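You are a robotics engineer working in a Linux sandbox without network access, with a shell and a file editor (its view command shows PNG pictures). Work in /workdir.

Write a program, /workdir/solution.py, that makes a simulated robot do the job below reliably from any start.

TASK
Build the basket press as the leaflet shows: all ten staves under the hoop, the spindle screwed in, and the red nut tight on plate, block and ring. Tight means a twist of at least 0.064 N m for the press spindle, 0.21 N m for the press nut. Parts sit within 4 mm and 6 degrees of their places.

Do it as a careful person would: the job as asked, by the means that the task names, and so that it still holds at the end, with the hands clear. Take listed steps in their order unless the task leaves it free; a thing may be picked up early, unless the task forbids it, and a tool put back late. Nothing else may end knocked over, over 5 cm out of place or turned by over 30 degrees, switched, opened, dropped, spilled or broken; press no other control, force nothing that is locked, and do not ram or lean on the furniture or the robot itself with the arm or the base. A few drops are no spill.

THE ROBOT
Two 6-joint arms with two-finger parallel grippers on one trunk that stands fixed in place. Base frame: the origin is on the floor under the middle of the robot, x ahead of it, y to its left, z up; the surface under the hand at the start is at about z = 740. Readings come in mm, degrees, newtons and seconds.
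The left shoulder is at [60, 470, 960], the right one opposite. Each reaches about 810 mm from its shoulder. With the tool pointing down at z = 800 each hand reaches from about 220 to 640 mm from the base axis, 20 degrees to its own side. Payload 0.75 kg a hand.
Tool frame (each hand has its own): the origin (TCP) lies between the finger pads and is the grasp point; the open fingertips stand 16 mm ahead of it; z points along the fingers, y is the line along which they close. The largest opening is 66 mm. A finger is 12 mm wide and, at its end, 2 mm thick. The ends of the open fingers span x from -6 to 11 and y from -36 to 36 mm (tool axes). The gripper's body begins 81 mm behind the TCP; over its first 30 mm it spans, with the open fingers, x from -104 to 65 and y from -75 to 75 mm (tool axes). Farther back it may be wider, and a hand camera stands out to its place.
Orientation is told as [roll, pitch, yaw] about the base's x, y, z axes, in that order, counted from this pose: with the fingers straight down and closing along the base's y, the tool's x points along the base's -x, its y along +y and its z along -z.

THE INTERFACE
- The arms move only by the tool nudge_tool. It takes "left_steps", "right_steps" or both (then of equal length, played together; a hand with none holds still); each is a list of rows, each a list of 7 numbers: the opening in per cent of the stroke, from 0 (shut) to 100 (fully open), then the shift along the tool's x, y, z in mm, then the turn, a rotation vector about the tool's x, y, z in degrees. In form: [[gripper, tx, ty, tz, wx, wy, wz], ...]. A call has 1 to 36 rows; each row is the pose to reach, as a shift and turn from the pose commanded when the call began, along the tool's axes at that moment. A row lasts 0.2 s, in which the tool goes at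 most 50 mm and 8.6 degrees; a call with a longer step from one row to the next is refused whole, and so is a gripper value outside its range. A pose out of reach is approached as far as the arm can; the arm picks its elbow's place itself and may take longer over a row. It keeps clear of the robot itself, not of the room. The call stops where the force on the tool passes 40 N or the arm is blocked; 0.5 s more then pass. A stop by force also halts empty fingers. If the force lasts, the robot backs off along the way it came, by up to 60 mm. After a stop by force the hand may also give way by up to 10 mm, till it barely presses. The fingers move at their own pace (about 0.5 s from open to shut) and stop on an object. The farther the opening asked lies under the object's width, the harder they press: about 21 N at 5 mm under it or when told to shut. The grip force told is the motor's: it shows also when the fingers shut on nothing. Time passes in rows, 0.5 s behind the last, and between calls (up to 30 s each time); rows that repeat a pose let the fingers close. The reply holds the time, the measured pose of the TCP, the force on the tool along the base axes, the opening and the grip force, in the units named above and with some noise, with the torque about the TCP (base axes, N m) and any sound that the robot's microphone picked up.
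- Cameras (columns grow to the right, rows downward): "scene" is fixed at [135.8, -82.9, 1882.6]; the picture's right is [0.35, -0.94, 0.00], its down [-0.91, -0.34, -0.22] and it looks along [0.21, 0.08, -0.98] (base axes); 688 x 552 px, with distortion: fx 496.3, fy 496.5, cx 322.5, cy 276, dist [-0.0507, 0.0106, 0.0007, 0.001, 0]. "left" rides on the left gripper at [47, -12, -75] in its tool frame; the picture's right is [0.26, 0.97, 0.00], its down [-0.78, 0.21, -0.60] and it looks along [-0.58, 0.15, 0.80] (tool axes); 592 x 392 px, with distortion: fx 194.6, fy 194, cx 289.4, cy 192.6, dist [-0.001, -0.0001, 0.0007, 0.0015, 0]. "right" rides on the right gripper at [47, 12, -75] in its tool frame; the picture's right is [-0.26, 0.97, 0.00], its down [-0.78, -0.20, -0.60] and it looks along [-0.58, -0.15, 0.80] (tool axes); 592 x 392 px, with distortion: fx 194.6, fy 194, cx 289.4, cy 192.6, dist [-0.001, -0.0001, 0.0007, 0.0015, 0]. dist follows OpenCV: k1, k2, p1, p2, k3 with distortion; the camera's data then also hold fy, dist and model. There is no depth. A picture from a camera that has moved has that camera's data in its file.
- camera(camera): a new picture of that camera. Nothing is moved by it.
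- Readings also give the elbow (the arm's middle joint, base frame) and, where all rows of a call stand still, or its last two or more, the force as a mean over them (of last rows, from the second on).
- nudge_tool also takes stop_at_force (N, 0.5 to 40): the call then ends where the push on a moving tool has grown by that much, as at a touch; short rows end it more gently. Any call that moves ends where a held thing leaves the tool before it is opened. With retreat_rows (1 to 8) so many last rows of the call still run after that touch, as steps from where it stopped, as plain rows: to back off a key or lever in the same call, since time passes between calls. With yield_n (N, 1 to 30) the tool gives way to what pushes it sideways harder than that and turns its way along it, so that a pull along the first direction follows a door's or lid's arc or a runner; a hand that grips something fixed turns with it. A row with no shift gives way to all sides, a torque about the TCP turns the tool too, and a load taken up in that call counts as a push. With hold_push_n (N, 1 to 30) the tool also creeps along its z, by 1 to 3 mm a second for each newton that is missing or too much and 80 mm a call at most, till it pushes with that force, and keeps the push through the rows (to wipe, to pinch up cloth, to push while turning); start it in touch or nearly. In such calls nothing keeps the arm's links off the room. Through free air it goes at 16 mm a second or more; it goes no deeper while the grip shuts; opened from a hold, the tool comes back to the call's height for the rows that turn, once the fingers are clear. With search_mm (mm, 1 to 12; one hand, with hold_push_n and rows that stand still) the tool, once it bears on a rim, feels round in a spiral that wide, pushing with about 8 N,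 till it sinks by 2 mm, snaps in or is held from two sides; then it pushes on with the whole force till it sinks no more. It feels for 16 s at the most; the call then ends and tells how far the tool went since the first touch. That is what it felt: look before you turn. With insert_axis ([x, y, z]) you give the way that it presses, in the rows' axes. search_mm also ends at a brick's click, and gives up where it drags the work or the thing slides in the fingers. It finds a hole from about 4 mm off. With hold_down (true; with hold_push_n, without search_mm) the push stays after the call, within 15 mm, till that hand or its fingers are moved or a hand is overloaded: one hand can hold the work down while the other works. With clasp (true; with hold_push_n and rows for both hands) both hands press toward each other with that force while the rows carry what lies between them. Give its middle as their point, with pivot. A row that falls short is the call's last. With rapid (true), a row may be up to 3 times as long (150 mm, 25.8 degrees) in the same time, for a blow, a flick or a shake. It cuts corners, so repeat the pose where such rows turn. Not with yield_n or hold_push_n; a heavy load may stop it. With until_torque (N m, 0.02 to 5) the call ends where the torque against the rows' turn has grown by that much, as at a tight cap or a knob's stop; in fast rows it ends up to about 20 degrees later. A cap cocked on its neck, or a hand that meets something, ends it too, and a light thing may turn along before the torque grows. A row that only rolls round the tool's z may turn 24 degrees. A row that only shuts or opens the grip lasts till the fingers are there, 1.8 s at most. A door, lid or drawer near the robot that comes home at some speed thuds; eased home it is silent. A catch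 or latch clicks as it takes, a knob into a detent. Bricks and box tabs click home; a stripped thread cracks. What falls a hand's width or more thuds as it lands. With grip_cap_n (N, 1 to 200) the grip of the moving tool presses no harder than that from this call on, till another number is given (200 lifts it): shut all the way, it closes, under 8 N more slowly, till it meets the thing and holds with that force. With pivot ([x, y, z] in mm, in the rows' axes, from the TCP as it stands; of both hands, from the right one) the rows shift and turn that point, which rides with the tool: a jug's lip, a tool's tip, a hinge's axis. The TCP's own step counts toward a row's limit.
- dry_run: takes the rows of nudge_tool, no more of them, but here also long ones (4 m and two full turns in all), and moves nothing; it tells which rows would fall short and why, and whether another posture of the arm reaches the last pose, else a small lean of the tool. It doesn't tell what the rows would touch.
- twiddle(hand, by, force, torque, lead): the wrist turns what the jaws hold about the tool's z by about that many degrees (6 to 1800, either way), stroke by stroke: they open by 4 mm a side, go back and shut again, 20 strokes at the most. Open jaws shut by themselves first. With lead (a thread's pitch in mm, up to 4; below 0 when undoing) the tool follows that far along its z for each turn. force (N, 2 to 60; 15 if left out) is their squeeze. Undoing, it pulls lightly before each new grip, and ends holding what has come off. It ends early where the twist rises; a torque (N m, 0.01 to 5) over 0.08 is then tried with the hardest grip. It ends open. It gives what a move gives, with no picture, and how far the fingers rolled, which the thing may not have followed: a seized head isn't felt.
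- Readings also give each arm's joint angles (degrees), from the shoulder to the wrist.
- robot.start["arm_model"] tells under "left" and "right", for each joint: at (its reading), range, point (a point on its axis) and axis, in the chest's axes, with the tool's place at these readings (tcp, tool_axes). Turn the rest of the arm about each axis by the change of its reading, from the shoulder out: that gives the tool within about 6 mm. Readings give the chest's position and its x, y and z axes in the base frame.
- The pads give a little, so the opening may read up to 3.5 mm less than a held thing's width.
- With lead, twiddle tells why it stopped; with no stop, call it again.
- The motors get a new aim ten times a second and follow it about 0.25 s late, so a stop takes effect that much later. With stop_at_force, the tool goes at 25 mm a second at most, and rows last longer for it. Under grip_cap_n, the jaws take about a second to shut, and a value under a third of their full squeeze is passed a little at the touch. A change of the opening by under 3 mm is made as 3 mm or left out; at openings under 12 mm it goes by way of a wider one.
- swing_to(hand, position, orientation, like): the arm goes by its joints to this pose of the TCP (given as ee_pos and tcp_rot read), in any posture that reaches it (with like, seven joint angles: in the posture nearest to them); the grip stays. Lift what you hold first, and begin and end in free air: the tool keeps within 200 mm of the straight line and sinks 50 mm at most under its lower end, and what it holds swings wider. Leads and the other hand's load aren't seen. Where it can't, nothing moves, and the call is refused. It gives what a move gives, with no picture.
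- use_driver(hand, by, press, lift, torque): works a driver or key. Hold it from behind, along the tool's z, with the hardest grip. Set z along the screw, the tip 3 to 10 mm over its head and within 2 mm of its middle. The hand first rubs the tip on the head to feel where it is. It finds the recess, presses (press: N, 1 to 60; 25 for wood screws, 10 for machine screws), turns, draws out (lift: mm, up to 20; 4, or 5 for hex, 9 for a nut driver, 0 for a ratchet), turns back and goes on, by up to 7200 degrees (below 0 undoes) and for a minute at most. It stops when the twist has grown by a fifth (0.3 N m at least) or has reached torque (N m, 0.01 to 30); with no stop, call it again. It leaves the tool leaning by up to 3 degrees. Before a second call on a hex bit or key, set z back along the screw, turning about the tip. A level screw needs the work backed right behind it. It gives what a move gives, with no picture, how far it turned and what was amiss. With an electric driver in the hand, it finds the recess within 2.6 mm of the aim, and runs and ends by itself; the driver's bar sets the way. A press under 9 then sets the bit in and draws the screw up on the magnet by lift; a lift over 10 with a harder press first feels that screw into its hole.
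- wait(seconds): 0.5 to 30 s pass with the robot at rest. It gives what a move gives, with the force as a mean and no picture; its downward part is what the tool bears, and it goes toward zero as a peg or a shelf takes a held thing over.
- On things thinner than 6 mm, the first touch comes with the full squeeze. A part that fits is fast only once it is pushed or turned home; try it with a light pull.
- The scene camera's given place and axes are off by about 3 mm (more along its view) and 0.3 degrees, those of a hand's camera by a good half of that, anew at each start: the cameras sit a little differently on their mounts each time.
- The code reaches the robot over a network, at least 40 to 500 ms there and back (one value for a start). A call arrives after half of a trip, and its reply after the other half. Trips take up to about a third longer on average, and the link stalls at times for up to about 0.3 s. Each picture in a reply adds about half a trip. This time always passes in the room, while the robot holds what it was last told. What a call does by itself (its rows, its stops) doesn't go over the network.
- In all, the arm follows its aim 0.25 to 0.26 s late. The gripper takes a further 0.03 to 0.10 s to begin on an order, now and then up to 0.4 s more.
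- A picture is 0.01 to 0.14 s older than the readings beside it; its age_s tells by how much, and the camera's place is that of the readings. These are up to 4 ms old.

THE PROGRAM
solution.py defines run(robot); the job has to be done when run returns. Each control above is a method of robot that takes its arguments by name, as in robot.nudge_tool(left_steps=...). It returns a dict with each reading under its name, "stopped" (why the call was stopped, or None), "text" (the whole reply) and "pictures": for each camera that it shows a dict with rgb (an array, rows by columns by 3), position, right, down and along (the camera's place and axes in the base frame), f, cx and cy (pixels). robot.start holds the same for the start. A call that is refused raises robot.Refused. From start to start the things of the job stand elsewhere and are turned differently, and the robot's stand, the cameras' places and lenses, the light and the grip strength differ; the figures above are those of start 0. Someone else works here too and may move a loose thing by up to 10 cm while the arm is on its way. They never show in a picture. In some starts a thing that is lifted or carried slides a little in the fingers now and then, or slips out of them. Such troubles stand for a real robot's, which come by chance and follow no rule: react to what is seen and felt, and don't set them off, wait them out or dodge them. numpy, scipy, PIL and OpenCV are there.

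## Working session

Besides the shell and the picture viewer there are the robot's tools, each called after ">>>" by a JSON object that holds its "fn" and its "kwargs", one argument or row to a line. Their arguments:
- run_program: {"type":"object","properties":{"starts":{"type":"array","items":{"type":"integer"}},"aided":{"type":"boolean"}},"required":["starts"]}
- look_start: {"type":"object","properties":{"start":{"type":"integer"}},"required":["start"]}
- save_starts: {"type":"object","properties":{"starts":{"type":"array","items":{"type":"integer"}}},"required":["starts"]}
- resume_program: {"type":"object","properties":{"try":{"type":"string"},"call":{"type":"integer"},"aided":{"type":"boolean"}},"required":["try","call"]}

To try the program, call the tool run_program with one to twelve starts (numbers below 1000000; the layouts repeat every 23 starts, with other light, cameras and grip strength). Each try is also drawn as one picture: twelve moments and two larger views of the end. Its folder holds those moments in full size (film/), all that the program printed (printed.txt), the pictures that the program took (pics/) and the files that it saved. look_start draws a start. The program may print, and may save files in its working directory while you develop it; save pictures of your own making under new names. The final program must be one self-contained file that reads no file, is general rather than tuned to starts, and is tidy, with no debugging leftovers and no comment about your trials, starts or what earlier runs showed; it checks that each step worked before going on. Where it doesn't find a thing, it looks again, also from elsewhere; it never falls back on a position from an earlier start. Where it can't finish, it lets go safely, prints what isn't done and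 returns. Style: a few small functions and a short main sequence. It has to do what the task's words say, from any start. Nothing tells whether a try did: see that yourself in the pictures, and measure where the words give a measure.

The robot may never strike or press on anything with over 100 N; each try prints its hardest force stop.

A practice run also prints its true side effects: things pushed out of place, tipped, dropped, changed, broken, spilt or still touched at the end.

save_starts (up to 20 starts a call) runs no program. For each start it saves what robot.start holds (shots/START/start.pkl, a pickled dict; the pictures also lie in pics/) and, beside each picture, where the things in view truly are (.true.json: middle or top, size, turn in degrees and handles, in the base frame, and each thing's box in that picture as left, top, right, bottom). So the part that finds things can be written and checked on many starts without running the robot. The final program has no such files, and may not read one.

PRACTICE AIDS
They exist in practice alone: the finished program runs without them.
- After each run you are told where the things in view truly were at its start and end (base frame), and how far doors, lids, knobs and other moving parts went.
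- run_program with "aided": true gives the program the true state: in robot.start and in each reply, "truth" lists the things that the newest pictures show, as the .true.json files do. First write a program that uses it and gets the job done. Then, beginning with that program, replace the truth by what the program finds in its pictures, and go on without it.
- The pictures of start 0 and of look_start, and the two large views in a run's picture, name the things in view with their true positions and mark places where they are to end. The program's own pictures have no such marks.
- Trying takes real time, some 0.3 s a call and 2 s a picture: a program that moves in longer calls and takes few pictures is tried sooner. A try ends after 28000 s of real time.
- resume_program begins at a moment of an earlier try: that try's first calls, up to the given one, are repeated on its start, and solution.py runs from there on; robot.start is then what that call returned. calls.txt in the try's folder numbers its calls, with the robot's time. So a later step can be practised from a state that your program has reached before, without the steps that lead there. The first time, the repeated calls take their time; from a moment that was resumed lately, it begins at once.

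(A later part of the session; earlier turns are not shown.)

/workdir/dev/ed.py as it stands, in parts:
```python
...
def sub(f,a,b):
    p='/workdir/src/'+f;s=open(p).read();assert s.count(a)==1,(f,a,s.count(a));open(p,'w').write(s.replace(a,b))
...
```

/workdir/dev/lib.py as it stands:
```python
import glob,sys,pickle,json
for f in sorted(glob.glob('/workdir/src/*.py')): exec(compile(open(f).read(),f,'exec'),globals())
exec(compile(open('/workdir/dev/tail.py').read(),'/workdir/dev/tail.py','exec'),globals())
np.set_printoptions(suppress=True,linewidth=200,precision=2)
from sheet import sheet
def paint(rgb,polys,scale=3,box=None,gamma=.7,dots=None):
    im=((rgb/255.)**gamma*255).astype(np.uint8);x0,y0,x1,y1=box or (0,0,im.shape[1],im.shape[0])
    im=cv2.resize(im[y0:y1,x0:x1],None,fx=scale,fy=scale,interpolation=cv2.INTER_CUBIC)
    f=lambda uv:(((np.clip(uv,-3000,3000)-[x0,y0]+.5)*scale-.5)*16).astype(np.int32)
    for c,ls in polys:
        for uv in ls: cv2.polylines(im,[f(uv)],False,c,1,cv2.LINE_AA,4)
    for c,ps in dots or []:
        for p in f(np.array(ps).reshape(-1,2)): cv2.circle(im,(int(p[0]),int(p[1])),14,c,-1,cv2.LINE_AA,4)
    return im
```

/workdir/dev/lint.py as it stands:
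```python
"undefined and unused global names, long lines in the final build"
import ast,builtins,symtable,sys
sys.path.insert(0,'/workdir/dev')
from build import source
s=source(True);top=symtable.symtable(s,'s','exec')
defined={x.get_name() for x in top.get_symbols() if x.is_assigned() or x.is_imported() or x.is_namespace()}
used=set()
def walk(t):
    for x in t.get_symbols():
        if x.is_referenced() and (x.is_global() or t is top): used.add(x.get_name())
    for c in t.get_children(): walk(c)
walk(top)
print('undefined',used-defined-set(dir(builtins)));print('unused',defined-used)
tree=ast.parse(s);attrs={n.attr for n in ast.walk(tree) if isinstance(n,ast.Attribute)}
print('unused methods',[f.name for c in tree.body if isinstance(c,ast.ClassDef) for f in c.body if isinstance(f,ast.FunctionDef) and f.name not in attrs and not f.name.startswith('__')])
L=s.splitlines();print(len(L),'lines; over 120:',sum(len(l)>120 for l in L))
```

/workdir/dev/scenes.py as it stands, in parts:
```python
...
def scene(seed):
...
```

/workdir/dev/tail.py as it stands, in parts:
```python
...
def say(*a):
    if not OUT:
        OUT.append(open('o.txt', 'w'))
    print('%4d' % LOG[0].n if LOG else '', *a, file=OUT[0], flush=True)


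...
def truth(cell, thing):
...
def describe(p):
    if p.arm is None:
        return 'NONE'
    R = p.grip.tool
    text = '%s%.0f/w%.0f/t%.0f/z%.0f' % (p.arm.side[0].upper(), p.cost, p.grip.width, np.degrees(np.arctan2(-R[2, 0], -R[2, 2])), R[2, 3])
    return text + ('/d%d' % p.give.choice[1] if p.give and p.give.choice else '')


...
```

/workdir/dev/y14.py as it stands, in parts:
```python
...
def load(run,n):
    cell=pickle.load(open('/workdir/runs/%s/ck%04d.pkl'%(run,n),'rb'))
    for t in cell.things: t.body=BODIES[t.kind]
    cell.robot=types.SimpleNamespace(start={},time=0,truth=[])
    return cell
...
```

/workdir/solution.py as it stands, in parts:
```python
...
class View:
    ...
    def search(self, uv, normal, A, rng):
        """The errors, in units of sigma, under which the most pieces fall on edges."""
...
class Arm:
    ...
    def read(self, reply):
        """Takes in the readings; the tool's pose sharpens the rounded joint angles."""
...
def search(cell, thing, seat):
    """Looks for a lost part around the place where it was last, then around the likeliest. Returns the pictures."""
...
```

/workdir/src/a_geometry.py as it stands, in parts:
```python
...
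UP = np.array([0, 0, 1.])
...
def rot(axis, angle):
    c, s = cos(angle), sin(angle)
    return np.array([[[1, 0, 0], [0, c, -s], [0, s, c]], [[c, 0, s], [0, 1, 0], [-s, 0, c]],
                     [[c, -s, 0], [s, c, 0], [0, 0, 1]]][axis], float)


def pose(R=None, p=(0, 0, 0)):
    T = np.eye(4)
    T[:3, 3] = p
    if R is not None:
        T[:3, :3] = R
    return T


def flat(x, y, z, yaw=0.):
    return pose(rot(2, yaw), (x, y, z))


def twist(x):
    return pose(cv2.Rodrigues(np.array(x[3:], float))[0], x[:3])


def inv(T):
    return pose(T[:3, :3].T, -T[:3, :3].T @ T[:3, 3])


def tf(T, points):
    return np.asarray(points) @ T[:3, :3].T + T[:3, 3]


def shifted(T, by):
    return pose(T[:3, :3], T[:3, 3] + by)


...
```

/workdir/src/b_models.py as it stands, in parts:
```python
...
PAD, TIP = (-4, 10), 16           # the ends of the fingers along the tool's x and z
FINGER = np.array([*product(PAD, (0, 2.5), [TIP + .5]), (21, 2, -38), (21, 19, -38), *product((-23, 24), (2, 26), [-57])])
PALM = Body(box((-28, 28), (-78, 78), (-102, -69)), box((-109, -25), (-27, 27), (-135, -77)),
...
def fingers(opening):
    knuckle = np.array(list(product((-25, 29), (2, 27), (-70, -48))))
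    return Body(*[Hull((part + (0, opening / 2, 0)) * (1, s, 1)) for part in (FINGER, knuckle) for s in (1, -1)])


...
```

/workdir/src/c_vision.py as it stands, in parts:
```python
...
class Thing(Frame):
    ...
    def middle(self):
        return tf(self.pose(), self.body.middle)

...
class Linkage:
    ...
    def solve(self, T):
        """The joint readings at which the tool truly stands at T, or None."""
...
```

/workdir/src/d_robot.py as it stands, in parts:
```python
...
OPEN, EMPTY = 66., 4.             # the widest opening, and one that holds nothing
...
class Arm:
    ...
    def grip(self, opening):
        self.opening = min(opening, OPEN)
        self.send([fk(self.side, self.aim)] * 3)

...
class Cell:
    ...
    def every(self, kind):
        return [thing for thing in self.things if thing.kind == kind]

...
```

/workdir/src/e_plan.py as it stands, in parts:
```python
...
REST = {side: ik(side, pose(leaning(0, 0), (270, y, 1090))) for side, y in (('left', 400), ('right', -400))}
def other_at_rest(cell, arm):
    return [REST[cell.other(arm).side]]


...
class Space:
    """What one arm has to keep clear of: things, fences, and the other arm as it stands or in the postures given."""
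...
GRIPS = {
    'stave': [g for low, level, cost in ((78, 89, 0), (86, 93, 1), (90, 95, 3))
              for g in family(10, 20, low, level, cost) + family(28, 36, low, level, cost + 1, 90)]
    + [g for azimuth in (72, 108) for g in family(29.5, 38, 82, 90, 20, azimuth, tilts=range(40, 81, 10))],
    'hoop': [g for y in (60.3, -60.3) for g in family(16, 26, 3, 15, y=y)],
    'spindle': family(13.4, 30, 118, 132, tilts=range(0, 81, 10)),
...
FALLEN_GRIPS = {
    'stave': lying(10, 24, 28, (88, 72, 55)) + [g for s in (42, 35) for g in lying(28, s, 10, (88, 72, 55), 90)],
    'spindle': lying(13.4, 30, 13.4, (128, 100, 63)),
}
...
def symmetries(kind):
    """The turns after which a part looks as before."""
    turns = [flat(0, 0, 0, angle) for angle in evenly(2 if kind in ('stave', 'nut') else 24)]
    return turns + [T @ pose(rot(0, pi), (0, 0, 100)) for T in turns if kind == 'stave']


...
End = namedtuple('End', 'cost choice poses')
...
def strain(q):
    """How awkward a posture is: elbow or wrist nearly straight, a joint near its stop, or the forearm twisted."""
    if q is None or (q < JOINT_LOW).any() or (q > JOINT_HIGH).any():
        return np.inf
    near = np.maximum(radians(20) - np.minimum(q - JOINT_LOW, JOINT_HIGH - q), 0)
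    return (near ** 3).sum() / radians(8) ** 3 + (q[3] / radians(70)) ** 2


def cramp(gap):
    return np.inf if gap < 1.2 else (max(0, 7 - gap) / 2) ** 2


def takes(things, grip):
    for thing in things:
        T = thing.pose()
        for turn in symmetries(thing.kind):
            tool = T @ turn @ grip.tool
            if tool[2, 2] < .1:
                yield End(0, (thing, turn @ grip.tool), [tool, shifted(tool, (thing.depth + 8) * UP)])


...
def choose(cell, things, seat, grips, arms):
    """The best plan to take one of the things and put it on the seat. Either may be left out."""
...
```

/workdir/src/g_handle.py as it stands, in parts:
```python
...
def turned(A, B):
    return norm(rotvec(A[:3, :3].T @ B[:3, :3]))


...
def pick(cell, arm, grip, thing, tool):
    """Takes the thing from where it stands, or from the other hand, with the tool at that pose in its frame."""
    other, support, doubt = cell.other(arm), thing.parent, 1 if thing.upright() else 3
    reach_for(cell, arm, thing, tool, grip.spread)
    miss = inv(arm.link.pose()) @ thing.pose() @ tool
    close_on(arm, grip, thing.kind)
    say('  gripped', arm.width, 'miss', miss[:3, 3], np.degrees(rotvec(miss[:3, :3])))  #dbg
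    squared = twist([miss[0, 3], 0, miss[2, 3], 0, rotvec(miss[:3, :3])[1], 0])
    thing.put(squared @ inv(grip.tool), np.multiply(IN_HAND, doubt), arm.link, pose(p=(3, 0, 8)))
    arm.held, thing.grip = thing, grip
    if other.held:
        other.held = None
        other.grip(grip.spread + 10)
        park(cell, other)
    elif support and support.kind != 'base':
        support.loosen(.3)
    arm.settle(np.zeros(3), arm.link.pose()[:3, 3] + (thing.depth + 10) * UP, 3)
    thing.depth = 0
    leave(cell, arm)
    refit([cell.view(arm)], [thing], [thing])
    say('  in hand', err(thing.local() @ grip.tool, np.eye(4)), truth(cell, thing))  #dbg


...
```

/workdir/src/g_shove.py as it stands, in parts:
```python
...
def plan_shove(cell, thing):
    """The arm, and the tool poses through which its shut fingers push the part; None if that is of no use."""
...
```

```bash
cd /workdir/dev; export OMP_NUM_THREADS=1 OPENBLAS_NUM_THREADS=1; ls | tr '\n' ' ' | cut -c1-1200; echo; grep -l "plan_shove" *.py; cat > y25.py <<'E'
from y14 import *
import time
cell=load('050_start104',831)
for arm in cell.arms: arm.link.q=REST[arm.side].copy();arm.opening=arm.width=OPEN
t=[t for t in cell.every('stave') if t.parent is None][0];print(t.pose().round(2),t.middle())
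G=GRIPS['stave']+FALLEN_GRIPS['stave']
for arm in cell.arms:
    sp=Space(cell,arm,other_at_rest(cell,arm));out=[]
    for gi,g in enumerate(FALLEN_GRIPS['stave']):
        for e in takes([t],g):
            for a,b in product((0,-15,15,-30,30),(0,-15,15,-30,30)):
                T=e.poses[0]@pose(p=(3,0,8))@twist([0,0,0,radians(a),0,radians(b)])@pose(p=(-3,0,-8))
                q=arm.link.solve(T)
                if strain(q)<40:
                    gap=sp.gap(q,g.spread+8);out.append((strain(q)+cramp(gap)+g.cost,gi,a,b,round(strain(q),1),round(gap,1),g.width))
    print(arm.side,len(out),[o for o in sorted(out)[:6]])
E
python3 y25.py 2>&1 | sed 's/np.float64//g' | cut -c1-600
```

```text
B0.pkl C0.pkl V.pkl V2.pkl __pycache__ ba.py ba2.py ba3.py basepos.py body.py build.py cov.py crop.py ctl.py ctl2.py dims.py dims2.py drift.py dry.py ed.py exp.py fake.py falls.py g1.py g2.py g3.py grab.py kin.py lean.py lean2.py lean3.py lib.py lint.py logbot.py lost mont.py mont2.py moved.py moves.py o.py places.json rd.py rep.py replay.py rob.py scenes.py sheet.py short.py sv.py t1.py t10.py t11.py t12.py t13.py t14.py t15.py t16.py t17.py t18.py t19.py t2.py t20.py t21.py t22.py t3.py t4.py t5.py t6.py t7.py t8.py t9.py tab.py tail.py tilt.py track.py tries.py tune.py tune2.py u1.py u2.py u3.py u4.py u5.py u6.py u7.py u8.py u9.py v1.py v2.py vis.py w0.py w1.py w2.py w3.py w4.py wp.py ws.py ws2.py ws3.py x_body.py x_centre.py x_drop.py x_one.py x_slip.py y1.py y10.py y11.py y12.py y13.py y14.py y15.py y16.py y17.py y18.py y19.py y2.py y20.py y21.py y22.py y23.py y24.py y3.py y4.py y5.py y6.py y7.py y8.py y9.py 

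cov.py
wp.py
[[ -0.05  -0.81  -0.58 603.87]
 [ -0.07   0.58  -0.81 154.46]
 [  1.     0.    -0.09 762.86]
 [  0.     0.     0.     1.  ]] [574.9  113.95 758.37]
left 1568 [((6.556552568086492), 25, 15, 0, (4.1), (6.8), 10), ((7.878106524825814), 25, 30, 0, (0.1), (2.4), 10), ((8.392604683261057), 25, 15, 15, (4.7), (4.8), 10), ((8.581669863520554), 26, 15, 0, (5.8), (5.2), 10), ((8.676580697584786), 25, 15, -15, (3.9), (3.9), 10), ((8.749359490388628), 24, 15, 0, (3.8), (4.8), 10)]
right 0 []
```

```bash
cd /workdir/dev; cat cov.py; sed -n 1,60p ../src/a_geometry.py | grep -n "def \|=" | head -40; grep -n "def leaning" -A8 ../src/*.py; cat ../src/e_travel.py
```

```text
from scenes import *
lib.say=lambda *a:None
for seed in (map(int,sys.argv[2:]) if sys.argv[1]=='only' else range(int(sys.argv[1]),int(sys.argv[2]))):
    cell,thing,seat,name=scene(seed);t=time.process_time();out=[]
    for _ in range(4):
        a=choose(cell,[thing],None,FALLEN_GRIPS['stave'],cell.arms)
        if a.cost<15: break
        h=plan_shove(cell,thing)
        if not h: out.append('nohaul(%d)'%len([s for s in shoves(cell,thing) if s[0]>5]));break
        by=h[1][-1][:3,3]-h[1][0][:3,3];T=shifted(thing.pose(),by)
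        thing.put(T,ON_TABLE);out.append('%s>(%.0f,%.0f)'%(h[0].side[0],*thing.middle()[:2]))
    if out: print(name,*out,'| take',describe(a),'cpu %.0f'%(time.process_time()-t),flush=True)
25:UP = np.array([0, 0, 1.])
26:DOWNWARD = np.diag([-1., 1, -1])
27:SHOULDER = {'left': np.array([60., 470, 960]), 'right': np.array([60., -470, 960])}
28:JOINT_SIGN = {'left': np.array([-1., 1, 1, -1, 1, -1]), 'right': np.ones(6)}
29:JOINT_AXIS = [2, 1, 1, 2, 1, 2]
30:JOINT_OFFSET = [(0, 0, 0), (0, 0, 0), (59.55, 0, 300), (0, 0, 200), (0, 0, 100), (0, 0, 105)]
31:JOINT_LOW, JOINT_HIGH = radians([-120, -80, 26, -150, 10, -162]), radians([120, 67, 160, 150, 120, 162])
32:HAND_LENGTH = 199.75
35:def rot(axis, angle):
36:    c, s = cos(angle), sin(angle)
41:def pose(R=None, p=(0, 0, 0)):
42:    T = np.eye(4)
43:    T[:3, 3] = p
45:        T[:3, :3] = R
49:def flat(x, y, z, yaw=0.):
53:def twist(x):
57:def inv(T):
../src/a_geometry.py:86:def leaning(azimuth, tilt, roll=0.):
../src/a_geometry.py-87-    """Tool axes for fingers that lean by tilt from straight down toward azimuth."""
../src/a_geometry.py-88-    return rot(2, azimuth) @ rot(1, -tilt) @ DOWNWARD @ rot(2, roll)
../src/a_geometry.py-89-
../src/a_geometry.py-90-
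../src/a_geometry.py-91-def frames(side, q):
../src/a_geometry.py-92-    """The six joint frames and, last, the tool frame."""
../src/a_geometry.py-93-    out = [pose(p=SHOULDER[side])]
../src/a_geometry.py-94-    for axis, offset, angle in zip(JOINT_AXIS, JOINT_OFFSET, q):
# ---------------------------------------------------------------- moving through free air

def leave(cell, arm):
    """Draws the hand out into the open, unless it is there."""
    space, T = Space(cell, arm), arm.link.pose()
    if space.gap(arm.q, arm.width) < ROOMY - 5:
        out = space.way_out(T, arm.width)
        say('  leave', arm.side, out)  #dbg
        if out is None:
            arm.slide(T[:3, 3], 45 * UP)
        else:
            arm.line(shifted(T, out), 15)


def travel(cell, arm, q):
    if abs(q - arm.q).max() > .04:
        leave(cell, arm)
        path = Space(cell, arm).route(arm.q, q)
        if path is None:
            raise Trouble(f'no free way for the {arm.side} arm')
        arm.follow(path)


def park(cell, arm):
    travel(cell, arm, REST[arm.side])
    if not arm.held and arm.opening < OPEN:
        arm.grip(OPEN)


def approach(cell, arm, T, shortest):
    """Swings the hand to where a straight move leads to T. Returns the direction back from there."""
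    space = Space(cell, arm)
    out = space.way_out(T, arm.width, shortest)
    out = space.way_out(T, arm.width) if out is None else out
    say('  approach', arm.side, out)  #dbg
    if out is None:
        raise Trouble(f'no room for the {arm.side} hand')
    travel(cell, arm, arm.link.solve(shifted(T, out)))
    return unit(out)


def post(cell, arm, things, postures=None):
    """Sends a free hand to where it can watch the things, clear of the other arm's postures. Returns it in a list."""
    q = None if arm.held else vantage(cell, arm, things, postures)
    if q is None or Space(cell, arm).route(arm.q, q) is None:
        return []
    travel(cell, arm, q)
    return [arm]


def inspect(cell, things):
    """A close picture of the things, in a list, from the nearest free hand that can get one."""
    for arm in cell.arms:
        park(cell, arm)
    for arm in sorted(cell.arms, key=lambda arm: norm(things[0].pose()[:3, 3] - SHOULDER[arm.side])):
        if post(cell, arm, things):
            return [cell.view(arm)]
    return []
```

```bash
cd /workdir/dev; cat scenes.py; cat x_slip.py; cat tail.py | grep -n "def describe" -A10
```

```text
"random scenes with one fallen stave, built on checkpoints"
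from lib import *
import lib,re
register()
RUNS=['037_start24','037_start25','037_start27','037_start28','037_start29','037_start32','037_start34','037_start35']
def load(run,n):
    cell=pickle.load(open('/workdir/runs/%s/ck%04d.pkl'%(run,n),'rb'))
    for t in cell.things: t.body=BODIES[t.kind]
    cell.robot=types.SimpleNamespace(start=pickle.load(open('/workdir/runs/%s/start.pkl'%run,'rb')),time=0,truth=[])
    return cell
def scene(seed):
    rng=np.random.default_rng(seed);run=RUNS[seed%len(RUNS)]
    marks=[(int(m[1]),int(m[2])) for l in open('/workdir/runs/%s/o.txt'%run) if (m:=re.match(r'\s*(\d+) POCKET (\d)',l))]
    n,k=marks[rng.integers(len(marks))];cell=load(run,n)
    for arm in cell.arms: arm.link.q=REST[arm.side].copy();arm.opening=arm.width=OPEN
    free=[t for t in cell.every('stave') if t not in cell.fitted];thing=free[rng.integers(len(free))]
    a,b=thing.pose()[:3,3],pocket(cell,k).pose()[:3,3];others=[t for t in cell.things if t is not thing]
    while True:
        at=a+(b-a)*rng.uniform(0,1)+rng.normal(size=3)*65;edge=rng.random()<.35
        R=rot(2,rng.uniform(0,2*pi))@rot(1,pi/2)@rot(2,0 if edge else pi/2)
        floor=TABLE+10*(rng.random()<.3)
        T=pose(R,(at[0],at[1],floor+(14 if edge else 5)))@pose(p=(0,0,-50))
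        d=[min(t.body.distance(tf(inv(t.pose())@T,thing.body.cloud),5),thing.body.distance(tf(inv(T)@t.pose(),t.body.cloud),5)) for t in others]
        rack=cell.the('rack');mid=tf(inv(rack.pose()),tf(T,(0,0,50)))
        if min(d)>-.8 and (floor==TABLE or abs(mid[0])<112 and abs(mid[1])<65) and at[0]<cell.the('leaflet').pose()[0,3]+10: break
    thing.put(T,ON_TABLE);thing.depth=0
    return cell,thing,pocket(cell,k),'%d %s/%d k%d %s%s (%.0f,%.0f) yaw %.0f'%(seed,run[-2:],n,k,'edge' if edge else 'flat','R'*int(floor>TABLE),*thing.middle()[:2],np.degrees(heading(T[:,2]))%180)
SLIP = {'left': None, 'rng': None, 'done': [], 'P': dict(stave=.3, other=.75)}
_close_on, _nudge = close_on, Cell.nudge


def close_on(arm, grip, name):
    _close_on(arm, grip, name)
    if SLIP['rng'] is None:
        SLIP['rng'] = np.random.default_rng(int(abs(arm.q.sum()) * 1e5))
    rng, SLIP['left'] = SLIP['rng'], None
    if sys._getframe(1).f_code.co_name == 'pick' and arm.cell.work.thing.upright():
        if rng.random() < (SLIP['P']['stave'] if name == 'stave' else SLIP['P'].get(name, SLIP['P']['other']) * (name not in SLIP['done'])):
            SLIP['left'] = int(rng.integers(10, 38))


def nudge(self, side, rows):
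    arm = next(a for a in self.arms if a.side == side)
    callers = [f.name for f in traceback.extract_stack()]
    if SLIP['left'] is None or not arm.held or rows[0][0] > 0 or 'lower' in callers:
        return _nudge(self, side, rows)
    if SLIP['left'] >= len(rows):
        SLIP['left'] -= len(rows)
        return _nudge(self, side, rows)
    k, SLIP['left'] = SLIP['left'], None
    SLIP['done'].append(arm.held.kind)
    rows = (rows + rows[-1:] * 4)[:min(k, 28) + 4]
    rows = rows[:-4] + [[min((arm.width + 7) / .66, 100), *r[1:]] for r in rows[-4:]] + [[0, *rows[-1][1:]]] * 3
    reply = dict(_nudge(self, side, rows), stopped='injected slip')
    say('INJECT', arm.held.kind, arm.held.middle(), arm.width)
    return reply


Cell.nudge = nudge
35:def describe(p):
36-    if p.arm is None:
37-        return 'NONE'
38-    R = p.grip.tool
39-    text = '%s%.0f/w%.0f/t%.0f/z%.0f' % (p.arm.side[0].upper(), p.cost, p.grip.width, np.degrees(np.arctan2(-R[2, 0], -R[2, 2])), R[2, 3])
40-    return text + ('/d%d' % p.give.choice[1] if p.give and p.give.choice else '')
41-
42-
43-def register():
44-    module = sys.modules['prog'] = types.ModuleType('prog')
45-    for k, v in list(globals().items()):
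```

```bash
cd /workdir/dev; export OMP_NUM_THREADS=1 OPENBLAS_NUM_THREADS=1; cat > cov2.py <<'E'
from scenes import *
lib.say=lambda *a:None
plain=lib.takes
def slanted(things,grip):
    for e in plain(things,grip):
        yield e
        thing,tool=e.choice
        for lean,turn in product((0,-15,15,-28,28) if grip.width<15 else (0,),(0,-20,20)):
            if lean or turn:
                c=tf(e.poses[0],(3,0,8));T=e.poses[0]@pose(p=(3,0,8))@pose(rot(0,radians(lean)))@pose(p=(-3,0,-8))
                T=pose(p=c)@flat(0,0,0,radians(turn))@pose(p=-c)@T
                yield End(abs(lean)/3+abs(turn)/2,(thing,inv(thing.pose())@T,lean,turn),[T,shifted(T,8*UP)])
for seed in range(int(sys.argv[1]),int(sys.argv[2])):
    cell,thing,seat,name=scene(seed);t=time.process_time();out=[]
    lib.takes=plain;a=choose(cell,[thing],None,FALLEN_GRIPS['stave'],cell.arms)
    if a.cost<15: print('easy');continue
    t1=time.process_time();lib.takes=slanted;b=choose(cell,[thing],None,FALLEN_GRIPS['stave'],cell.arms);t2=time.process_time()
    lib.takes=plain;h=plan_shove(cell,thing)
    print(name,describe(a),describe(b),b.arm and b.take.choice[2:],'shove' if h else 'NOSHOVE','cpu %.0f %.0f'%(t1-t,t2-t1),flush=True)
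E
(timeout 560 python3 cov2.py 0 100 > /tmp/ws0.txt 2>&1 & timeout 560 python3 cov2.py 100 200 > /tmp/ws1.txt 2>&1; wait); cat /tmp/ws0.txt /tmp/ws1.txt | grep -c easy; cat /tmp/ws0.txt /tmp/ws1.txt | grep -v easy | cut -d' ' -f4-
```

```text
88
flat (542,150) yaw 173 NONE NONE None shove cpu 1 5
flat (675,158) yaw 106 NONE NONE None NOSHOVE cpu 0 2
flat (601,106) yaw 24 NONE NONE None NOSHOVE cpu 0 2
edge (605,144) yaw 11 NONE NONE None NOSHOVE cpu 0 4
flat (668,200) yaw 89 NONE NONE None NOSHOVE cpu 0 1
flat (590,39) yaw 145 NONE NONE None NOSHOVE cpu 0 2
flat (403,16) yaw 158 NONE L24/w28/t-90/z69 (0, 20) shove cpu 1 3
edge (652,216) yaw 61 NONE NONE None NOSHOVE cpu 0 2
flat (424,-73) yaw 94 NONE L18/w28/t60/z95 (0, 20) shove cpu 1 3
edge (608,132) yaw 23 NONE NONE None NOSHOVE cpu 0 2
edge (654,163) yaw 36 NONE L24/w10/t-80/z70 (28, 0) NOSHOVE cpu 0 1
edge (553,163) yaw 39 NONE L20/w10/t80/z59 (-28, 0) NOSHOVE cpu 1 4
edge (631,63) yaw 164 NONE NONE None NOSHOVE cpu 0 2
flat (612,120) yaw 154 NONE NONE None NOSHOVE cpu 0 2
flat (609,294) yaw 145 NONE NONE None NOSHOVE cpu 1 3
flat (626,164) yaw 87 NONE NONE None shove cpu 0 2
flat (631,359) yaw 115 NONE NONE None NOSHOVE cpu 1 3
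edge (624,149) yaw 47 NONE L25/w10/t-80/z53 (15, 0) NOSHOVE cpu 0 2
flat (695,295) yaw 129 NONE NONE None NOSHOVE cpu 0 2
flat (551,412) yaw 6 NONE NONE None NOSHOVE cpu 1 4
flat (560,151) yaw 153 NONE L21/w28/t50/z96 (0, 20) NOSHOVE cpu 0 2
flat (544,295) yaw 94 NONE NONE None NOSHOVE cpu 1 5
edge (650,135) yaw 100 NONE NONE None NOSHOVE cpu 0 1
edge (670,209) yaw 163 NONE NONE None NOSHOVE cpu 0 3
flat (620,6) yaw 135 NONE NONE None NOSHOVE cpu 0 2
flat (644,106) yaw 79 NONE NONE None NOSHOVE cpu 0 2
edge (610,410) yaw 151 NONE NONE None NOSHOVE cpu 1 5
edge (655,108) yaw 176 NONE NONE None NOSHOVE cpu 0 2
flat (463,-50) yaw 119 R20/w28/t-90/z52 R18/w28/t70/z61 (0, -20) shove cpu 2 2
edge (691,92) yaw 76 NONE NONE None NOSHOVE cpu 0 1
flat (647,103) yaw 125 NONE NONE None NOSHOVE cpu 1 2
flat (652,116) yaw 179 NONE NONE None NOSHOVE cpu 0 1
flat (665,227) yaw 169 NONE NONE None NOSHOVE cpu 0 2
edge (631,405) yaw 15 NONE NONE None NOSHOVE cpu 1 6
edge (657,64) yaw 72 NONE NONE None NOSHOVE cpu 0 1
flat (647,121) yaw 125 NONE NONE None NOSHOVE cpu 0 2
flat (484,122) yaw 135 L22/w28/t90/z89 L15/w28/t70/z94 (0, 20) shove cpu 1 2
flat (664,219) yaw 26 NONE NONE None NOSHOVE cpu 0 2
edge (675,296) yaw 56 NONE NONE None NOSHOVE cpu 0 2
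edge (654,247) yaw 106 NONE L36/w10/t90/z89 (-28, 0) NOSHOVE cpu 0 2
flat (675,210) yaw 116 L17/w28/t-50/z91 L17/w28/t-50/z91 () NOSHOVE cpu 0 1
flat (526,191) yaw 143 NONE L26/w28/t-90/z69 (0, -20) NOSHOVE cpu 1 3
edge (443,133) yaw 70 NONE L7/w10/t70/z94 (-15, 0) shove cpu 1 1
flat (655,143) yaw 82 NONE NONE None NOSHOVE cpu 0 1
edge (672,339) yaw 87 NONE NONE None NOSHOVE cpu 0 2
flat (470,410) yaw 168 NONE NONE None NOSHOVE cpu 1 6
flat (650,37) yaw 144 NONE NONE None NOSHOVE cpu 0 1
flat (592,99) yaw 166 NONE NONE None NOSHOVE cpu 0 2
flat (586,118) yaw 12 NONE NONE None NOSHOVE cpu 0 2
edge (605,155) yaw 3 NONE NONE None NOSHOVE cpu 0 3
flat (725,157) yaw 94 NONE NONE None NOSHOVE cpu 0 1
flat (640,27) yaw 7 NONE NONE None NOSHOVE cpu 0 1
edge (607,60) yaw 25 NONE NONE None NOSHOVE cpu 0 1
flat (690,111) yaw 82 NONE NONE None shove cpu 0 1
flat (504,215) yaw 125 L17/w28/t-90/z85 L17/w28/t-90/z85 () shove cpu 1 3
edge (655,132) yaw 103 NONE NONE None NOSHOVE cpu 0 1
flat (604,161) yaw 135 NONE NONE None NOSHOVE cpu 1 3
edge (630,147) yaw 136 NONE L27/w10/t70/z61 (15, -20) NOSHOVE cpu 0 2
flat (620,55) yaw 5 NONE NONE None NOSHOVE cpu 0 1
flat (621,153) yaw 120 NONE L31/w28/t-70/z72 (0, -20) NOSHOVE cpu 1 2
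edge (647,145) yaw 34 NONE L25/w10/t-80/z70 (28, 0) NOSHOVE cpu 0 1
flat (646,43) yaw 78 NONE NONE None NOSHOVE cpu 0 1
flat (651,278) yaw 63 NONE NONE None NOSHOVE cpu 0 2
flat (653,98) yaw 115 L20/w28/t60/z95 L20/w28/t60/z95 () NOSHOVE cpu 0 1
edge (650,94) yaw 137 NONE NONE None NOSHOVE cpu 0 1
flat (692,149) yaw 69 NONE NONE None NOSHOVE cpu 0 1
edge (597,374) yaw 101 NONE L24/w10/t-70/z55 (0, -20) NOSHOVE cpu 1 4
edge (598,153) yaw 141 NONE L34/w10/t-90/z85 (0, 20) NOSHOVE cpu 0 3
edge (637,154) yaw 9 NONE NONE None NOSHOVE cpu 0 2
flat (724,106) yaw 80 NONE NONE None NOSHOVE cpu 0 0
edge (627,178) yaw 13 NONE L8/w10/t80/z92 (-15, 0) NOSHOVE cpu 0 2
flat (673,195) yaw 103 NONE NONE None NOSHOVE cpu 0 2
edge (584,121) yaw 154 NONE NONE None NOSHOVE cpu 0 3
flat (692,80) yaw 140 NONE NONE None NOSHOVE cpu 0 1
flat (536,470) yaw 44 NONE NONE None NOSHOVE cpu 1 5
edge (584,123) yaw 7 NONE NONE None NOSHOVE cpu 0 3
```

```bash
cd /workdir/dev; cat falls.py | head -30; cat tries.py | head -20; ls ../runs | cut -c1-3 | uniq -c | tr '\n' ' '
```

```text
"falls.py RUNS: where dropped staves came to rest"
from lib import *
import re
for run in sys.argv[1:]:
  for d in sorted(glob.glob('/workdir/runs/%s*'%run)):
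    if not os.path.exists(d+'/log.pkl'): continue
    log=pickle.load(open(d+'/log.pkl','rb'));seen=[]
    if not log or len(log[0])!=4 or not os.path.exists(d+"/o.txt"): continue
    inj=[(int(l.split()[0]),l[l.index('['):l.index(']')+1]) for l in open(d+'/o.txt') if 'INJECT stave' in l]
    base=[t['centre'][:2] for _,_,_,r in log[:30] for t in r.get('truth') or [] if 'tray' in t['name'] or 'base' in t['name']][:1]
    for n,name,k,r in log:
        if name!='camera' or 'scene' not in r['pictures'] or min(r.get('left_gripper_width',66),r.get('right_gripper_width',66))<60: continue
        for t in r.get('truth') or []:
            if 'oak' in t['name'] and t['tilt']>10 and all(norm(np.subtract(t['centre'],s))>8 for s in seen):
                seen.append(t['centre']);src=[i for i in inj if 0<n-i[0]<14]
                print(d[-11:],n,src[-1][1] if src else '','->',t['centre'],t['yaw'],t['tilt'],base)
"stat.py RUNS: attempts per insertion, by kind"
import sys,re,glob,collections
S=collections.defaultdict(list)
for r in sys.argv[1:]:
    for f in sorted(glob.glob(f'/workdir/runs/{r}*/o.txt')):
        cur=None
        for l in open(f):
            m=re.match(r'\s*(\d+) +(\S+) (.*)',l)
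            if not m: continue
            if m[2]=='plan': cur=[f.split('/')[-2][-5:].lstrip('start')+':'+m[1],0,0];S[m[3].split()[0]].append(cur)
            elif cur and m[2] in('height','pulled'): cur[1]+=1
            elif cur and m[2]=='wiggled': cur[2]+=1
for k,v in S.items():
    v=[x for x in v if x[1]]
    print(k,len(v),'wiggled',sum(x[2]>0 for x in v),'retried',[f'{x[0]}x{x[1]}' for x in v if x[1]>1])
      1 002       1 004       1 005       1 006       3 007       1 008       1 009       1 010       1 011       1 012       1 013      12 014       1 015       1 016       1 017       1 018       1 019       1 020       1 021       1 022       1 023       1 024       1 025       1 026       1 027      12 028      11 029       4 030       6 031       2 032       2 033       4 034       8 035       6 036       8 037       1 038       1 039       8 040       1 041       1 042       1 043      10 044       6 045       1 046      12 047      12 048       6 049       1 050 
```

```bash
cd /workdir; for d in runs/03[4-9]* runs/04*; do [ -f $d/o.txt ] || continue; grep -q "INJECT\|DROP" $d/o.txt && continue; grep -q "^RESUME = None" $d/solution.py || continue; python3 - $d <<'E'
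import sys,re
d=sys.argv[1];L=open(d+'/o.txt').read().split('\n');out=[];slip=0
for l in L:
    if 'TROUBLE' in l and ('stave slipped' in l or 'left the tool' in l): slip=1
    if slip and 'searched' in l:
        m=re.search(r'searched (\S+) (\S+) \[([^\]]*)\] \[([^\]]*)\]',l)
        if float(m[1])>.55: out.append('%s(%s)'%(m[2][:4],','.join('%.0f'%float(x) for x in m[3].split())));slip=0
p=open(d+'/printed.txt').read()
print(d[5:8]+':'+d.split('start')[1],'ok' if 'press is built' in p else 'FAIL',*out)
E
done | awk 'NF>2 || /FAIL/' | tr '\n' ';' | fold -w 220
```

```text
034:28 FAIL;035:25 FAIL;035:26 FAIL;035:27 FAIL;035:29 FAIL;035:30 FAIL;035:32 FAIL;035:39 FAIL;037:25 ok None(437,186,754);037:29 FAIL rack(524,305,800);040:45 FAIL;041:45 FAIL;044:48 FAIL;044:56 FAIL;045:67 FAIL;048:84
 FAIL;048:85 FAIL;049:104 FAIL None(566,150,771);
```

```bash
cd /workdir; cat runs/04[0-9]*/o.txt | grep -o "TROUBLE.*" | sed 's/[0-9]*$//' | sort | uniq -c | sort -rn | head -24; cat src/d_robot.py
```

```text
      5 TROUBLE neither hand can turn the nut t=1726 cpu=
      2 TROUBLE neither hand can bring the stave to its place t=1824 cpu=
      1 TROUBLE the stave slipped from the fingers t=969 cpu=
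      1 TROUBLE the stave slipped from the fingers t=868 cpu=
      1 TROUBLE the stave slipped from the fingers t=763 cpu=
      1 TROUBLE the stave slipped from the fingers t=733 cpu=
      1 TROUBLE the stave slipped from the fingers t=667 cpu=
      1 TROUBLE the stave slipped from the fingers t=666 cpu=
      1 TROUBLE the stave slipped from the fingers t=600 cpu=
      1 TROUBLE the stave slipped from the fingers t=572 cpu=
      1 TROUBLE the stave slipped from the fingers t=534 cpu=
      1 TROUBLE the stave slipped from the fingers t=458 cpu=
      1 TROUBLE the stave slipped from the fingers t=338 cpu=
      1 TROUBLE the stave slipped from the fingers t=228 cpu=
      1 TROUBLE the stave slipped from the fingers t=208 cpu=
      1 TROUBLE the stave slipped from the fingers t=200 cpu=
      1 TROUBLE the stave slipped from the fingers t=1406 cpu=
      1 TROUBLE the stave slipped from the fingers t=1281 cpu=
      1 TROUBLE the stave slipped from the fingers t=1167 cpu=
      1 TROUBLE the stave slipped from the fingers t=1143 cpu=
      1 TROUBLE the stave slipped from the fingers t=1058 cpu=
      1 TROUBLE the stave slipped from the fingers t=1051 cpu=
      1 TROUBLE the stave is not where it was t=1444 cpu=
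      1 TROUBLE the stave is not in its place t=490 cpu=
# ---------------------------------------------------------------- the robot

OPEN, EMPTY = 66., 4.             # the widest opening, and one that holds nothing
GIVE = radians([.85, .4, .35, .75, .5, 0]) / 1000     # how far the joints yield to one N mm
STRETCH = 604.                    # the longest way from shoulder to wrist at which the elbow stays bent


class Trouble(Exception):
    """A step did not go as planned."""


def sag(side, q):
    """How far each joint hangs off its command, and the half width of its friction band around that."""
    middle = radians(gravity_load(side, q) * [0, .79, .52, 4.3, 3.3, 8])
    return middle, radians([.16, .27, .38, .18, .3, .18]) + [0, .5 * abs(middle[1]), 0, 0, 0, 0]


def within_reach(side, T):
    """The tool pose, drawn toward the shoulder as far as it takes to keep the elbow from snapping through."""
    out = tf(T, (0, 0, -HAND_LENGTH)) - SHOULDER[side]
    return shifted(T, min(STRETCH - norm(out), 0) * unit(out))


class Arm:
    """Commands one arm so that its soft joints come to rest at the readings that are wanted."""

    def __init__(self, cell, side):
        self.cell, self.side, self.held, self.opening = cell, side, None, OPEN
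        start = cell.robot.start
        self.link = Linkage(cell.belief, side, np.zeros(6))
        self.read(start)
        self.mount = inv(self.told(start)) @ camera_pose(start['pictures'][side])
        self.camera = Frame(cell.belief)
        self.camera.put(self.mount, (1, 1, 1.5, .12, .12, .12), self.link)
        self.guess_aim()

    @property
    def q(self):
        return self.link.q

    def told(self, reply):
        turn = Rotation.from_euler('xyz', reply[self.side + '_tcp_rot'], degrees=True)
        return pose(turn.as_matrix() @ DOWNWARD, reply[self.side + '_ee_pos'])

    def read(self, reply):
        """Takes in the readings; the tool's pose sharpens the rounded joint angles."""
        q = radians(np.delete(reply[self.side + '_joint angles'], 2)) * JOINT_SIGN[self.side]
        T, F = self.told(reply), fk(self.side, q)
        weight = np.r_[[1 / 130] * 3, 1, 1, 1]
        A, miss = jacobian(self.side, q) * weight[:, None], np.r_[T[:3, 3] - F[:3, 3], rotvec(T[:3, :3] @ F[:3, :3].T)]
        self.link.note(q + np.linalg.solve(A.T @ A + np.eye(6), A.T @ (miss * weight)))
        self.width, self.force = reply[self.side + '_gripper_width'], np.array(reply[self.side + '_contact_force'])
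        self.torque = reply[self.side + '_wrist_torque']

    def guess_aim(self):
        self.aim, self.play = self.q - sag(self.side, self.q)[0], np.zeros(6)

    def send(self, poses):
        """Commands these poses in turn."""
        poses = [within_reach(self.side, T) for T in poses]
        for i in range(0, len(poses), 36):
            rows = [inv(fk(self.side, self.aim)) @ T for T in poses[i:i + 36]]
            rows = [[self.opening / OPEN * 100, *T[:3, 3].tolist(), *np.degrees(rotvec(T[:3, :3])).round(5).tolist()]
                    for T in rows]
            reply = self.cell.nudge(self.side, rows)
            self.aim = ik(self.side, poses[i + len(rows) - 1])
            if reply['stopped'] or 'out of reach' in reply['text']:
                self.guess_aim()
            if self.held and self.width < EMPTY:
                raise Trouble(f'the {self.held.kind} slipped from the fingers')
            if reply['stopped']:
                raise Trouble(reply['stopped'])

    def grip(self, opening):
        self.opening = min(opening, OPEN)
        self.send([fk(self.side, self.aim)] * 3)

    def shift(self, by):
        """Shifts the command alone, to take back a push."""
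        if norm(by) > 2:
            self.send([shifted(fk(self.side, self.aim), by)])

    def follow(self, path):
        """Passes these joint readings, each joint led by its friction in the way that it moves."""
        before, play, poses = self.q, self.play, [fk(self.side, self.aim)]
        for last, q in zip([before, *path], path):
            middle, band = sag(self.side, q)
            play = np.clip(play + 10 * (q - last), -band, band)
            A, B = poses[-1], fk(self.side, q - middle + play)
            n = int(max(norm(B[:3, 3] - A[:3, 3]) / 45, norm(rotvec(A[:3, :3].T @ B[:3, :3])) / .14)) + 1
            poses += [blend(A, B, (i + 1) / n) for i in range(n)]
        self.send(poses[1:])
        self.play = np.where(abs(self.q - before) > .008, play, np.clip(self.aim + middle - self.q, -band, band))

    def trace(self, poses, push=(0, 0, 0)):
        """Takes the tool through these true poses, or aims so far beyond them that it would push with that force."""
        path = [self.link.nearest(T) for T in poses]
        if any(q is None for q in path):
            raise Trouble(f'a place is out of the {self.side} arm\'s reach')
        self.follow([q + GIVE * (push @ jacobian(self.side, q)[:3]) for q in path])

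    def line(self, T, step=10):
        A = self.link.pose()
        n = int(max(norm(T[:3, 3] - A[:3, 3]) / step, norm(rotvec(A[:3, :3].T @ T[:3, :3])) / .06)) + 1
        self.trace([blend(A, T, (i + 1) / n) for i in range(n)])

    def slide(self, point, shift):
        """Moves a point that rides with the hand by a small shift, without turning the command."""
        before, aim, play, rng = self.q, self.aim, self.play, np.random.default_rng(0)
        effect = jacobian(self.side, before, point)[:3]
        cause, band = np.linalg.inv(jacobian(self.side, aim))[:, :3], sag(self.side, before)[1]
        poses, gone = [fk(self.side, aim)], np.zeros(3)
        for move in np.linspace(gone, shift, int(norm(shift) / 3) + 3)[1:]:
            best = want = move - gone
            for spread in (6, 3, 1.5, .7, .3, .1):
                shifts = np.r_[[best, 0 * best], best + rng.normal(size=(300, 3)) * spread]
                led = shifts @ cause.T + play
                result = (led - np.clip(led, -band, band)) @ effect.T
                i = ((((result - want) * [1, 1, .4]) ** 2).sum(1) + .002 * ((shifts - want) ** 2).sum(1)).argmin()
                best = shifts[i]
            gone, play = gone + result[i], np.clip(led[i], -band, band)
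            poses.append(shifted(poses[-1], best))
        self.send(poses[1:])
        moved, led = self.q - before, self.aim - aim
        self.play = np.where((abs(moved) > .0015) & (moved * led > 0), np.sign(moved) * band,
                             np.clip(self.play + led - moved, -band, band))

    def settle(self, point, goal, tolerance=.5):
        """Brings a point, given in the tool's frame, to the goal, going by the readings."""
        for _ in range(3):
            at = tf(self.link.pose(), point)
            if norm((goal - at) * [1, 1, .4]) > tolerance:
                self.slide(at, goal - at)


class Cell:
    """The robot, the things on its table, and what is known about them."""

    def __init__(self, robot):
        self.robot, self.belief, self.things, self.fitted, self.fences = robot, Belief(), [], [], []
        self.arms = [Arm(self, side) for side in SHOULDER]
        self.overhead = Frame(self.belief)
        self.overhead.put(camera_pose(robot.start['pictures']['scene']), (2.5, 2.5, 5, .25, .25, .25))
        self.work, self.failed_grips, self.rng = None, [], np.random.default_rng(0)
        for kind in ('base', 'leaflet', 'rack', 'hoop', 'plate', 'nut', 'holder', 'block', 'ring'):
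            self.add(kind)
        for slot in SLOTS:
            self.add('stave', self.the('rack'), slot, 18)
        self.add('spindle', self.the('holder'), flat(0, 0, 6), 34)

    def other(self, arm):
        return self.arms[arm is self.arms[0]]

    def add(self, kind, parent=None, local=NOWHERE, depth=0.):
        """A new thing: far away until it is found, or in its place in a parent."""
        thing = Thing(self.belief, kind)
        thing.put(local, np.multiply(IN_SEAT[kind], .5), parent)
        thing.depth = depth
        self.things.append(thing)

    def every(self, kind):
        return [thing for thing in self.things if thing.kind == kind]

    def the(self, kind):
        return self.every(kind)[0]

    def kit(self, thing):
        return [thing] + [t for t in self.things if t.parent is thing]

    def standing(self):
        return [t for t in self.things if not isinstance(t.parent, Linkage)]

    def landmarks(self):
        return [t for t in self.standing() if t.kind != 'leaflet']

    def nudge(self, side, rows):
        try:
            reply = self.robot.nudge_tool(**{side + '_steps': rows})
        except self.robot.Refused as refusal:
            raise Trouble(f'a move was refused: {refusal}') from refusal
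        for arm in self.arms:
            arm.read(reply)
        return reply

    def view(self, arm=None, picture=None):
        """A new picture from that arm's camera, or from the scene camera."""
        if picture is None:
            name = arm.side if arm else 'scene'
            picture = self.robot.camera(camera=name)['pictures'][name]
            q = ik(arm.side, camera_pose(picture) @ inv(arm.mount)) if arm else None
            if q is not None and abs(q - arm.q).max() < .1:
                arm.link.note(q)
        stances = {each.link: (each.q, each.width) for each in self.arms}
        return View(picture, arm.camera if arm else self.overhead, self.things, stances)
```

```bash
cd /workdir; for r in 044 045 047 048 049; do for d in runs/${r}_*; do n=$(grep -c INJECT $d/o.txt); echo -n "${d:5:3}:${d##*start}"; [ $n -gt 0 ] && echo -n "(inj$n)"; grep "^Trouble" $d/printed.txt | sed 's/Trouble with [^:]*: //; s/the //g; s/ from fingers//; s/stopped in row.*held thing left.*/LEFT/' | uniq -c | awk '{$1=$1; printf " [%s]",substr($0,1,42)}'; echo; done; done | awk 'NF>1' | cut -c1-220
```

```text
044:48 [1 nut is not in its place.] [5 neither hand can turn nut.]
044:49 [1 hoop is not where it was.]
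044:52 [1 stave does not go into its place.]
044:53 [1 stopped in row 2 (left hand): force on t]
044:55 [1 hoop slipped.]
044:56 [1 no free way for right arm.] [5 neither hand can bring spindle to its pl]
044:58 [1 stopped in row 3 (left hand): force on t]
044:59 [1 hoop is not in its place.] [1 stopped in row 10 (left hand): force on ]
045:61 [1 no room for right hand.] [1 plate is not where it was.]
045:62 [1 hoop is not where it was.] [1 a place is out of right arm's reach.] [1 spindle slipped.]
045:65 [1 ring slipped.]
045:67 [1 spindle is not in its place.] [5 neither hand can bring spindle to its pl]
047:68 [1 spindle has turned in fingers.]
047:71 [1 block is not where it was.]
047:72 [1 stopped in row 3 (left hand): force on t]
047:73 [1 ring is not where it was.]
047:75 [1 nut is not where it was.]
047:77 [1 stave does not go into its place.]
047:78 [1 spindle has turned in fingers.] [1 block slipped.]
047:79 [1 block is not where it was.]
048:80 [1 stopped in row 1 (right hand): arm was b]
048:81 [1 hoop is not in its place.] [1 spindle does not go into its place.]
048:83 [1 hoop slipped.] [2 stopped in row 1 (left hand): arm was bl]
048:84 [1 no room for right hand.] [6 neither hand can bring stave to its plac]
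048:85 [1 spindle slipped.] [5 a move was refused: row 1 steps farther ]
048:86 [1 hoop is not where it was.] [1 a place is out of right arm's reach.] [1 ring slipped.]
048:87 [1 spindle has turned in fingers.] [1 plate is not where it was.] [1 ring slipped.]
048:88 [1 plate slipped.] [1 stopped in row 1 (left hand): arm was bl]
048:90 [1 spindle is not in its place.]
048:91 [2 stopped in row 1 (left hand): arm was bl]
049:104 [1 stave slipped.] [1 fingers missed stave.] [1 stave is not where it was.] [6 neither hand can bring stave to its plac]
049:108 [1 stave is not in its place.]
```

```bash
cd /workdir/dev; export OMP_NUM_THREADS=1 OPENBLAS_NUM_THREADS=1; grep -n "3, 0, 8" ../src/*.py; python3 - <<'E'
from ed import *
sub('e_plan.py','''def takes(things, grip):
    for thing in things:
        T = thing.pose()
        for turn in symmetries(thing.kind):
            tool = T @ turn @ grip.tool
            if tool[2, 2] < .1:
                yield End(0, (thing, turn @ grip.tool), [tool, shifted(tool, (thing.depth + 8) * UP)])
''','''def slants(thing, grip):
    """By how much the hand may lean and be turned, as a lying stave gives way to the closing fingers."""
    if thing.kind != 'stave' or abs(thing.pose()[2, 2]) > .5:
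        return [(0, 0)]
    return radians(list(product((0, -15, 15, -28, 28) if grip.width < 15 else [0], (0, -20, 20))))


def takes(things, grip):
    for thing in things:
        T = thing.pose()
        for turn, (lean, yaw) in product(symmetries(thing.kind), slants(thing, grip)):
            pads = T @ turn @ grip.tool @ PADS
            tool = pose(rot(2, yaw) @ pads[:3, :3] @ rot(0, lean), pads[:3, 3]) @ inv(PADS)
            if tool[2, 2] < .1:
                lifted = shifted(tool, (thing.depth + 8) * UP)
                yield End(25 * abs(lean) + 35 * abs(yaw), (thing, inv(T) @ tool), [tool, lifted])
''')
sub('b_models.py','''FINGER = np.array(''','''PADS = pose(p=(3, 0, 8))          # the middle of the patch that holds a part
FINGER = np.array(''')
sub('g_handle.py','arm.link, pose(p=(3, 0, 8)))','arm.link, PADS)')
E
cat > x_slant.py <<'E'
_slants = slants


def slants(thing, grip):
    every = _slants(thing, grip)
    return every if len(every) == 1 else every[1:]


_pick = pick


def pick(cell, arm, grip, thing, tool):
    say('SLANT', min(np.degrees(turned(tool, T @ grip.tool)) for T in symmetries(thing.kind)), thing.pose()[2, :3], truth(cell, thing))
    _pick(cell, arm, grip, thing, tool)


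STEPS = dict(list(STEPS.items())[:3])
E
cat x_slip.py <(echo; echo) x_slant.py | sed 's/stave=.3/stave=.35/' > /tmp/x.py; cd ..; python3 dev/lint.py; time python3 dev/dry.py 2 | tail -5; EXTRA=/tmp/x.py python3 dev/build.py
```

```text
../src/g_handle.py:84:    thing.put(squared @ inv(grip.tool), np.multiply(IN_HAND, doubt), arm.link, pose(p=(3, 0, 8)))
undefined set()
unused {'run'}
unused methods []
2378 lines; over 120: 0
2 calls 674 cpu 118 #0  L10e/t50 #4  L4e/t20 #3  L2/t20 #1  L1/t30 #2  L2/t20 #9  L2/t20>485,35 R4/t50 #8  L2/t20>485,35 R2/t40 #7  L2/t40 #6  L1/t30 #5  L2/t20 hoop R10/w16/t40/d8 spindle R3/w13/t50 strokes left 100 L0/w13/t40 plate R9/w42/t50/d28 block R7/w52/t40/d3 ring R7/w36/t40/d8 nut L2/w30/t30 crank left [-42.07  40.  ]
2592 lines
real	1m59.283s
user	1m58.808s
sys	0m0.235s
```

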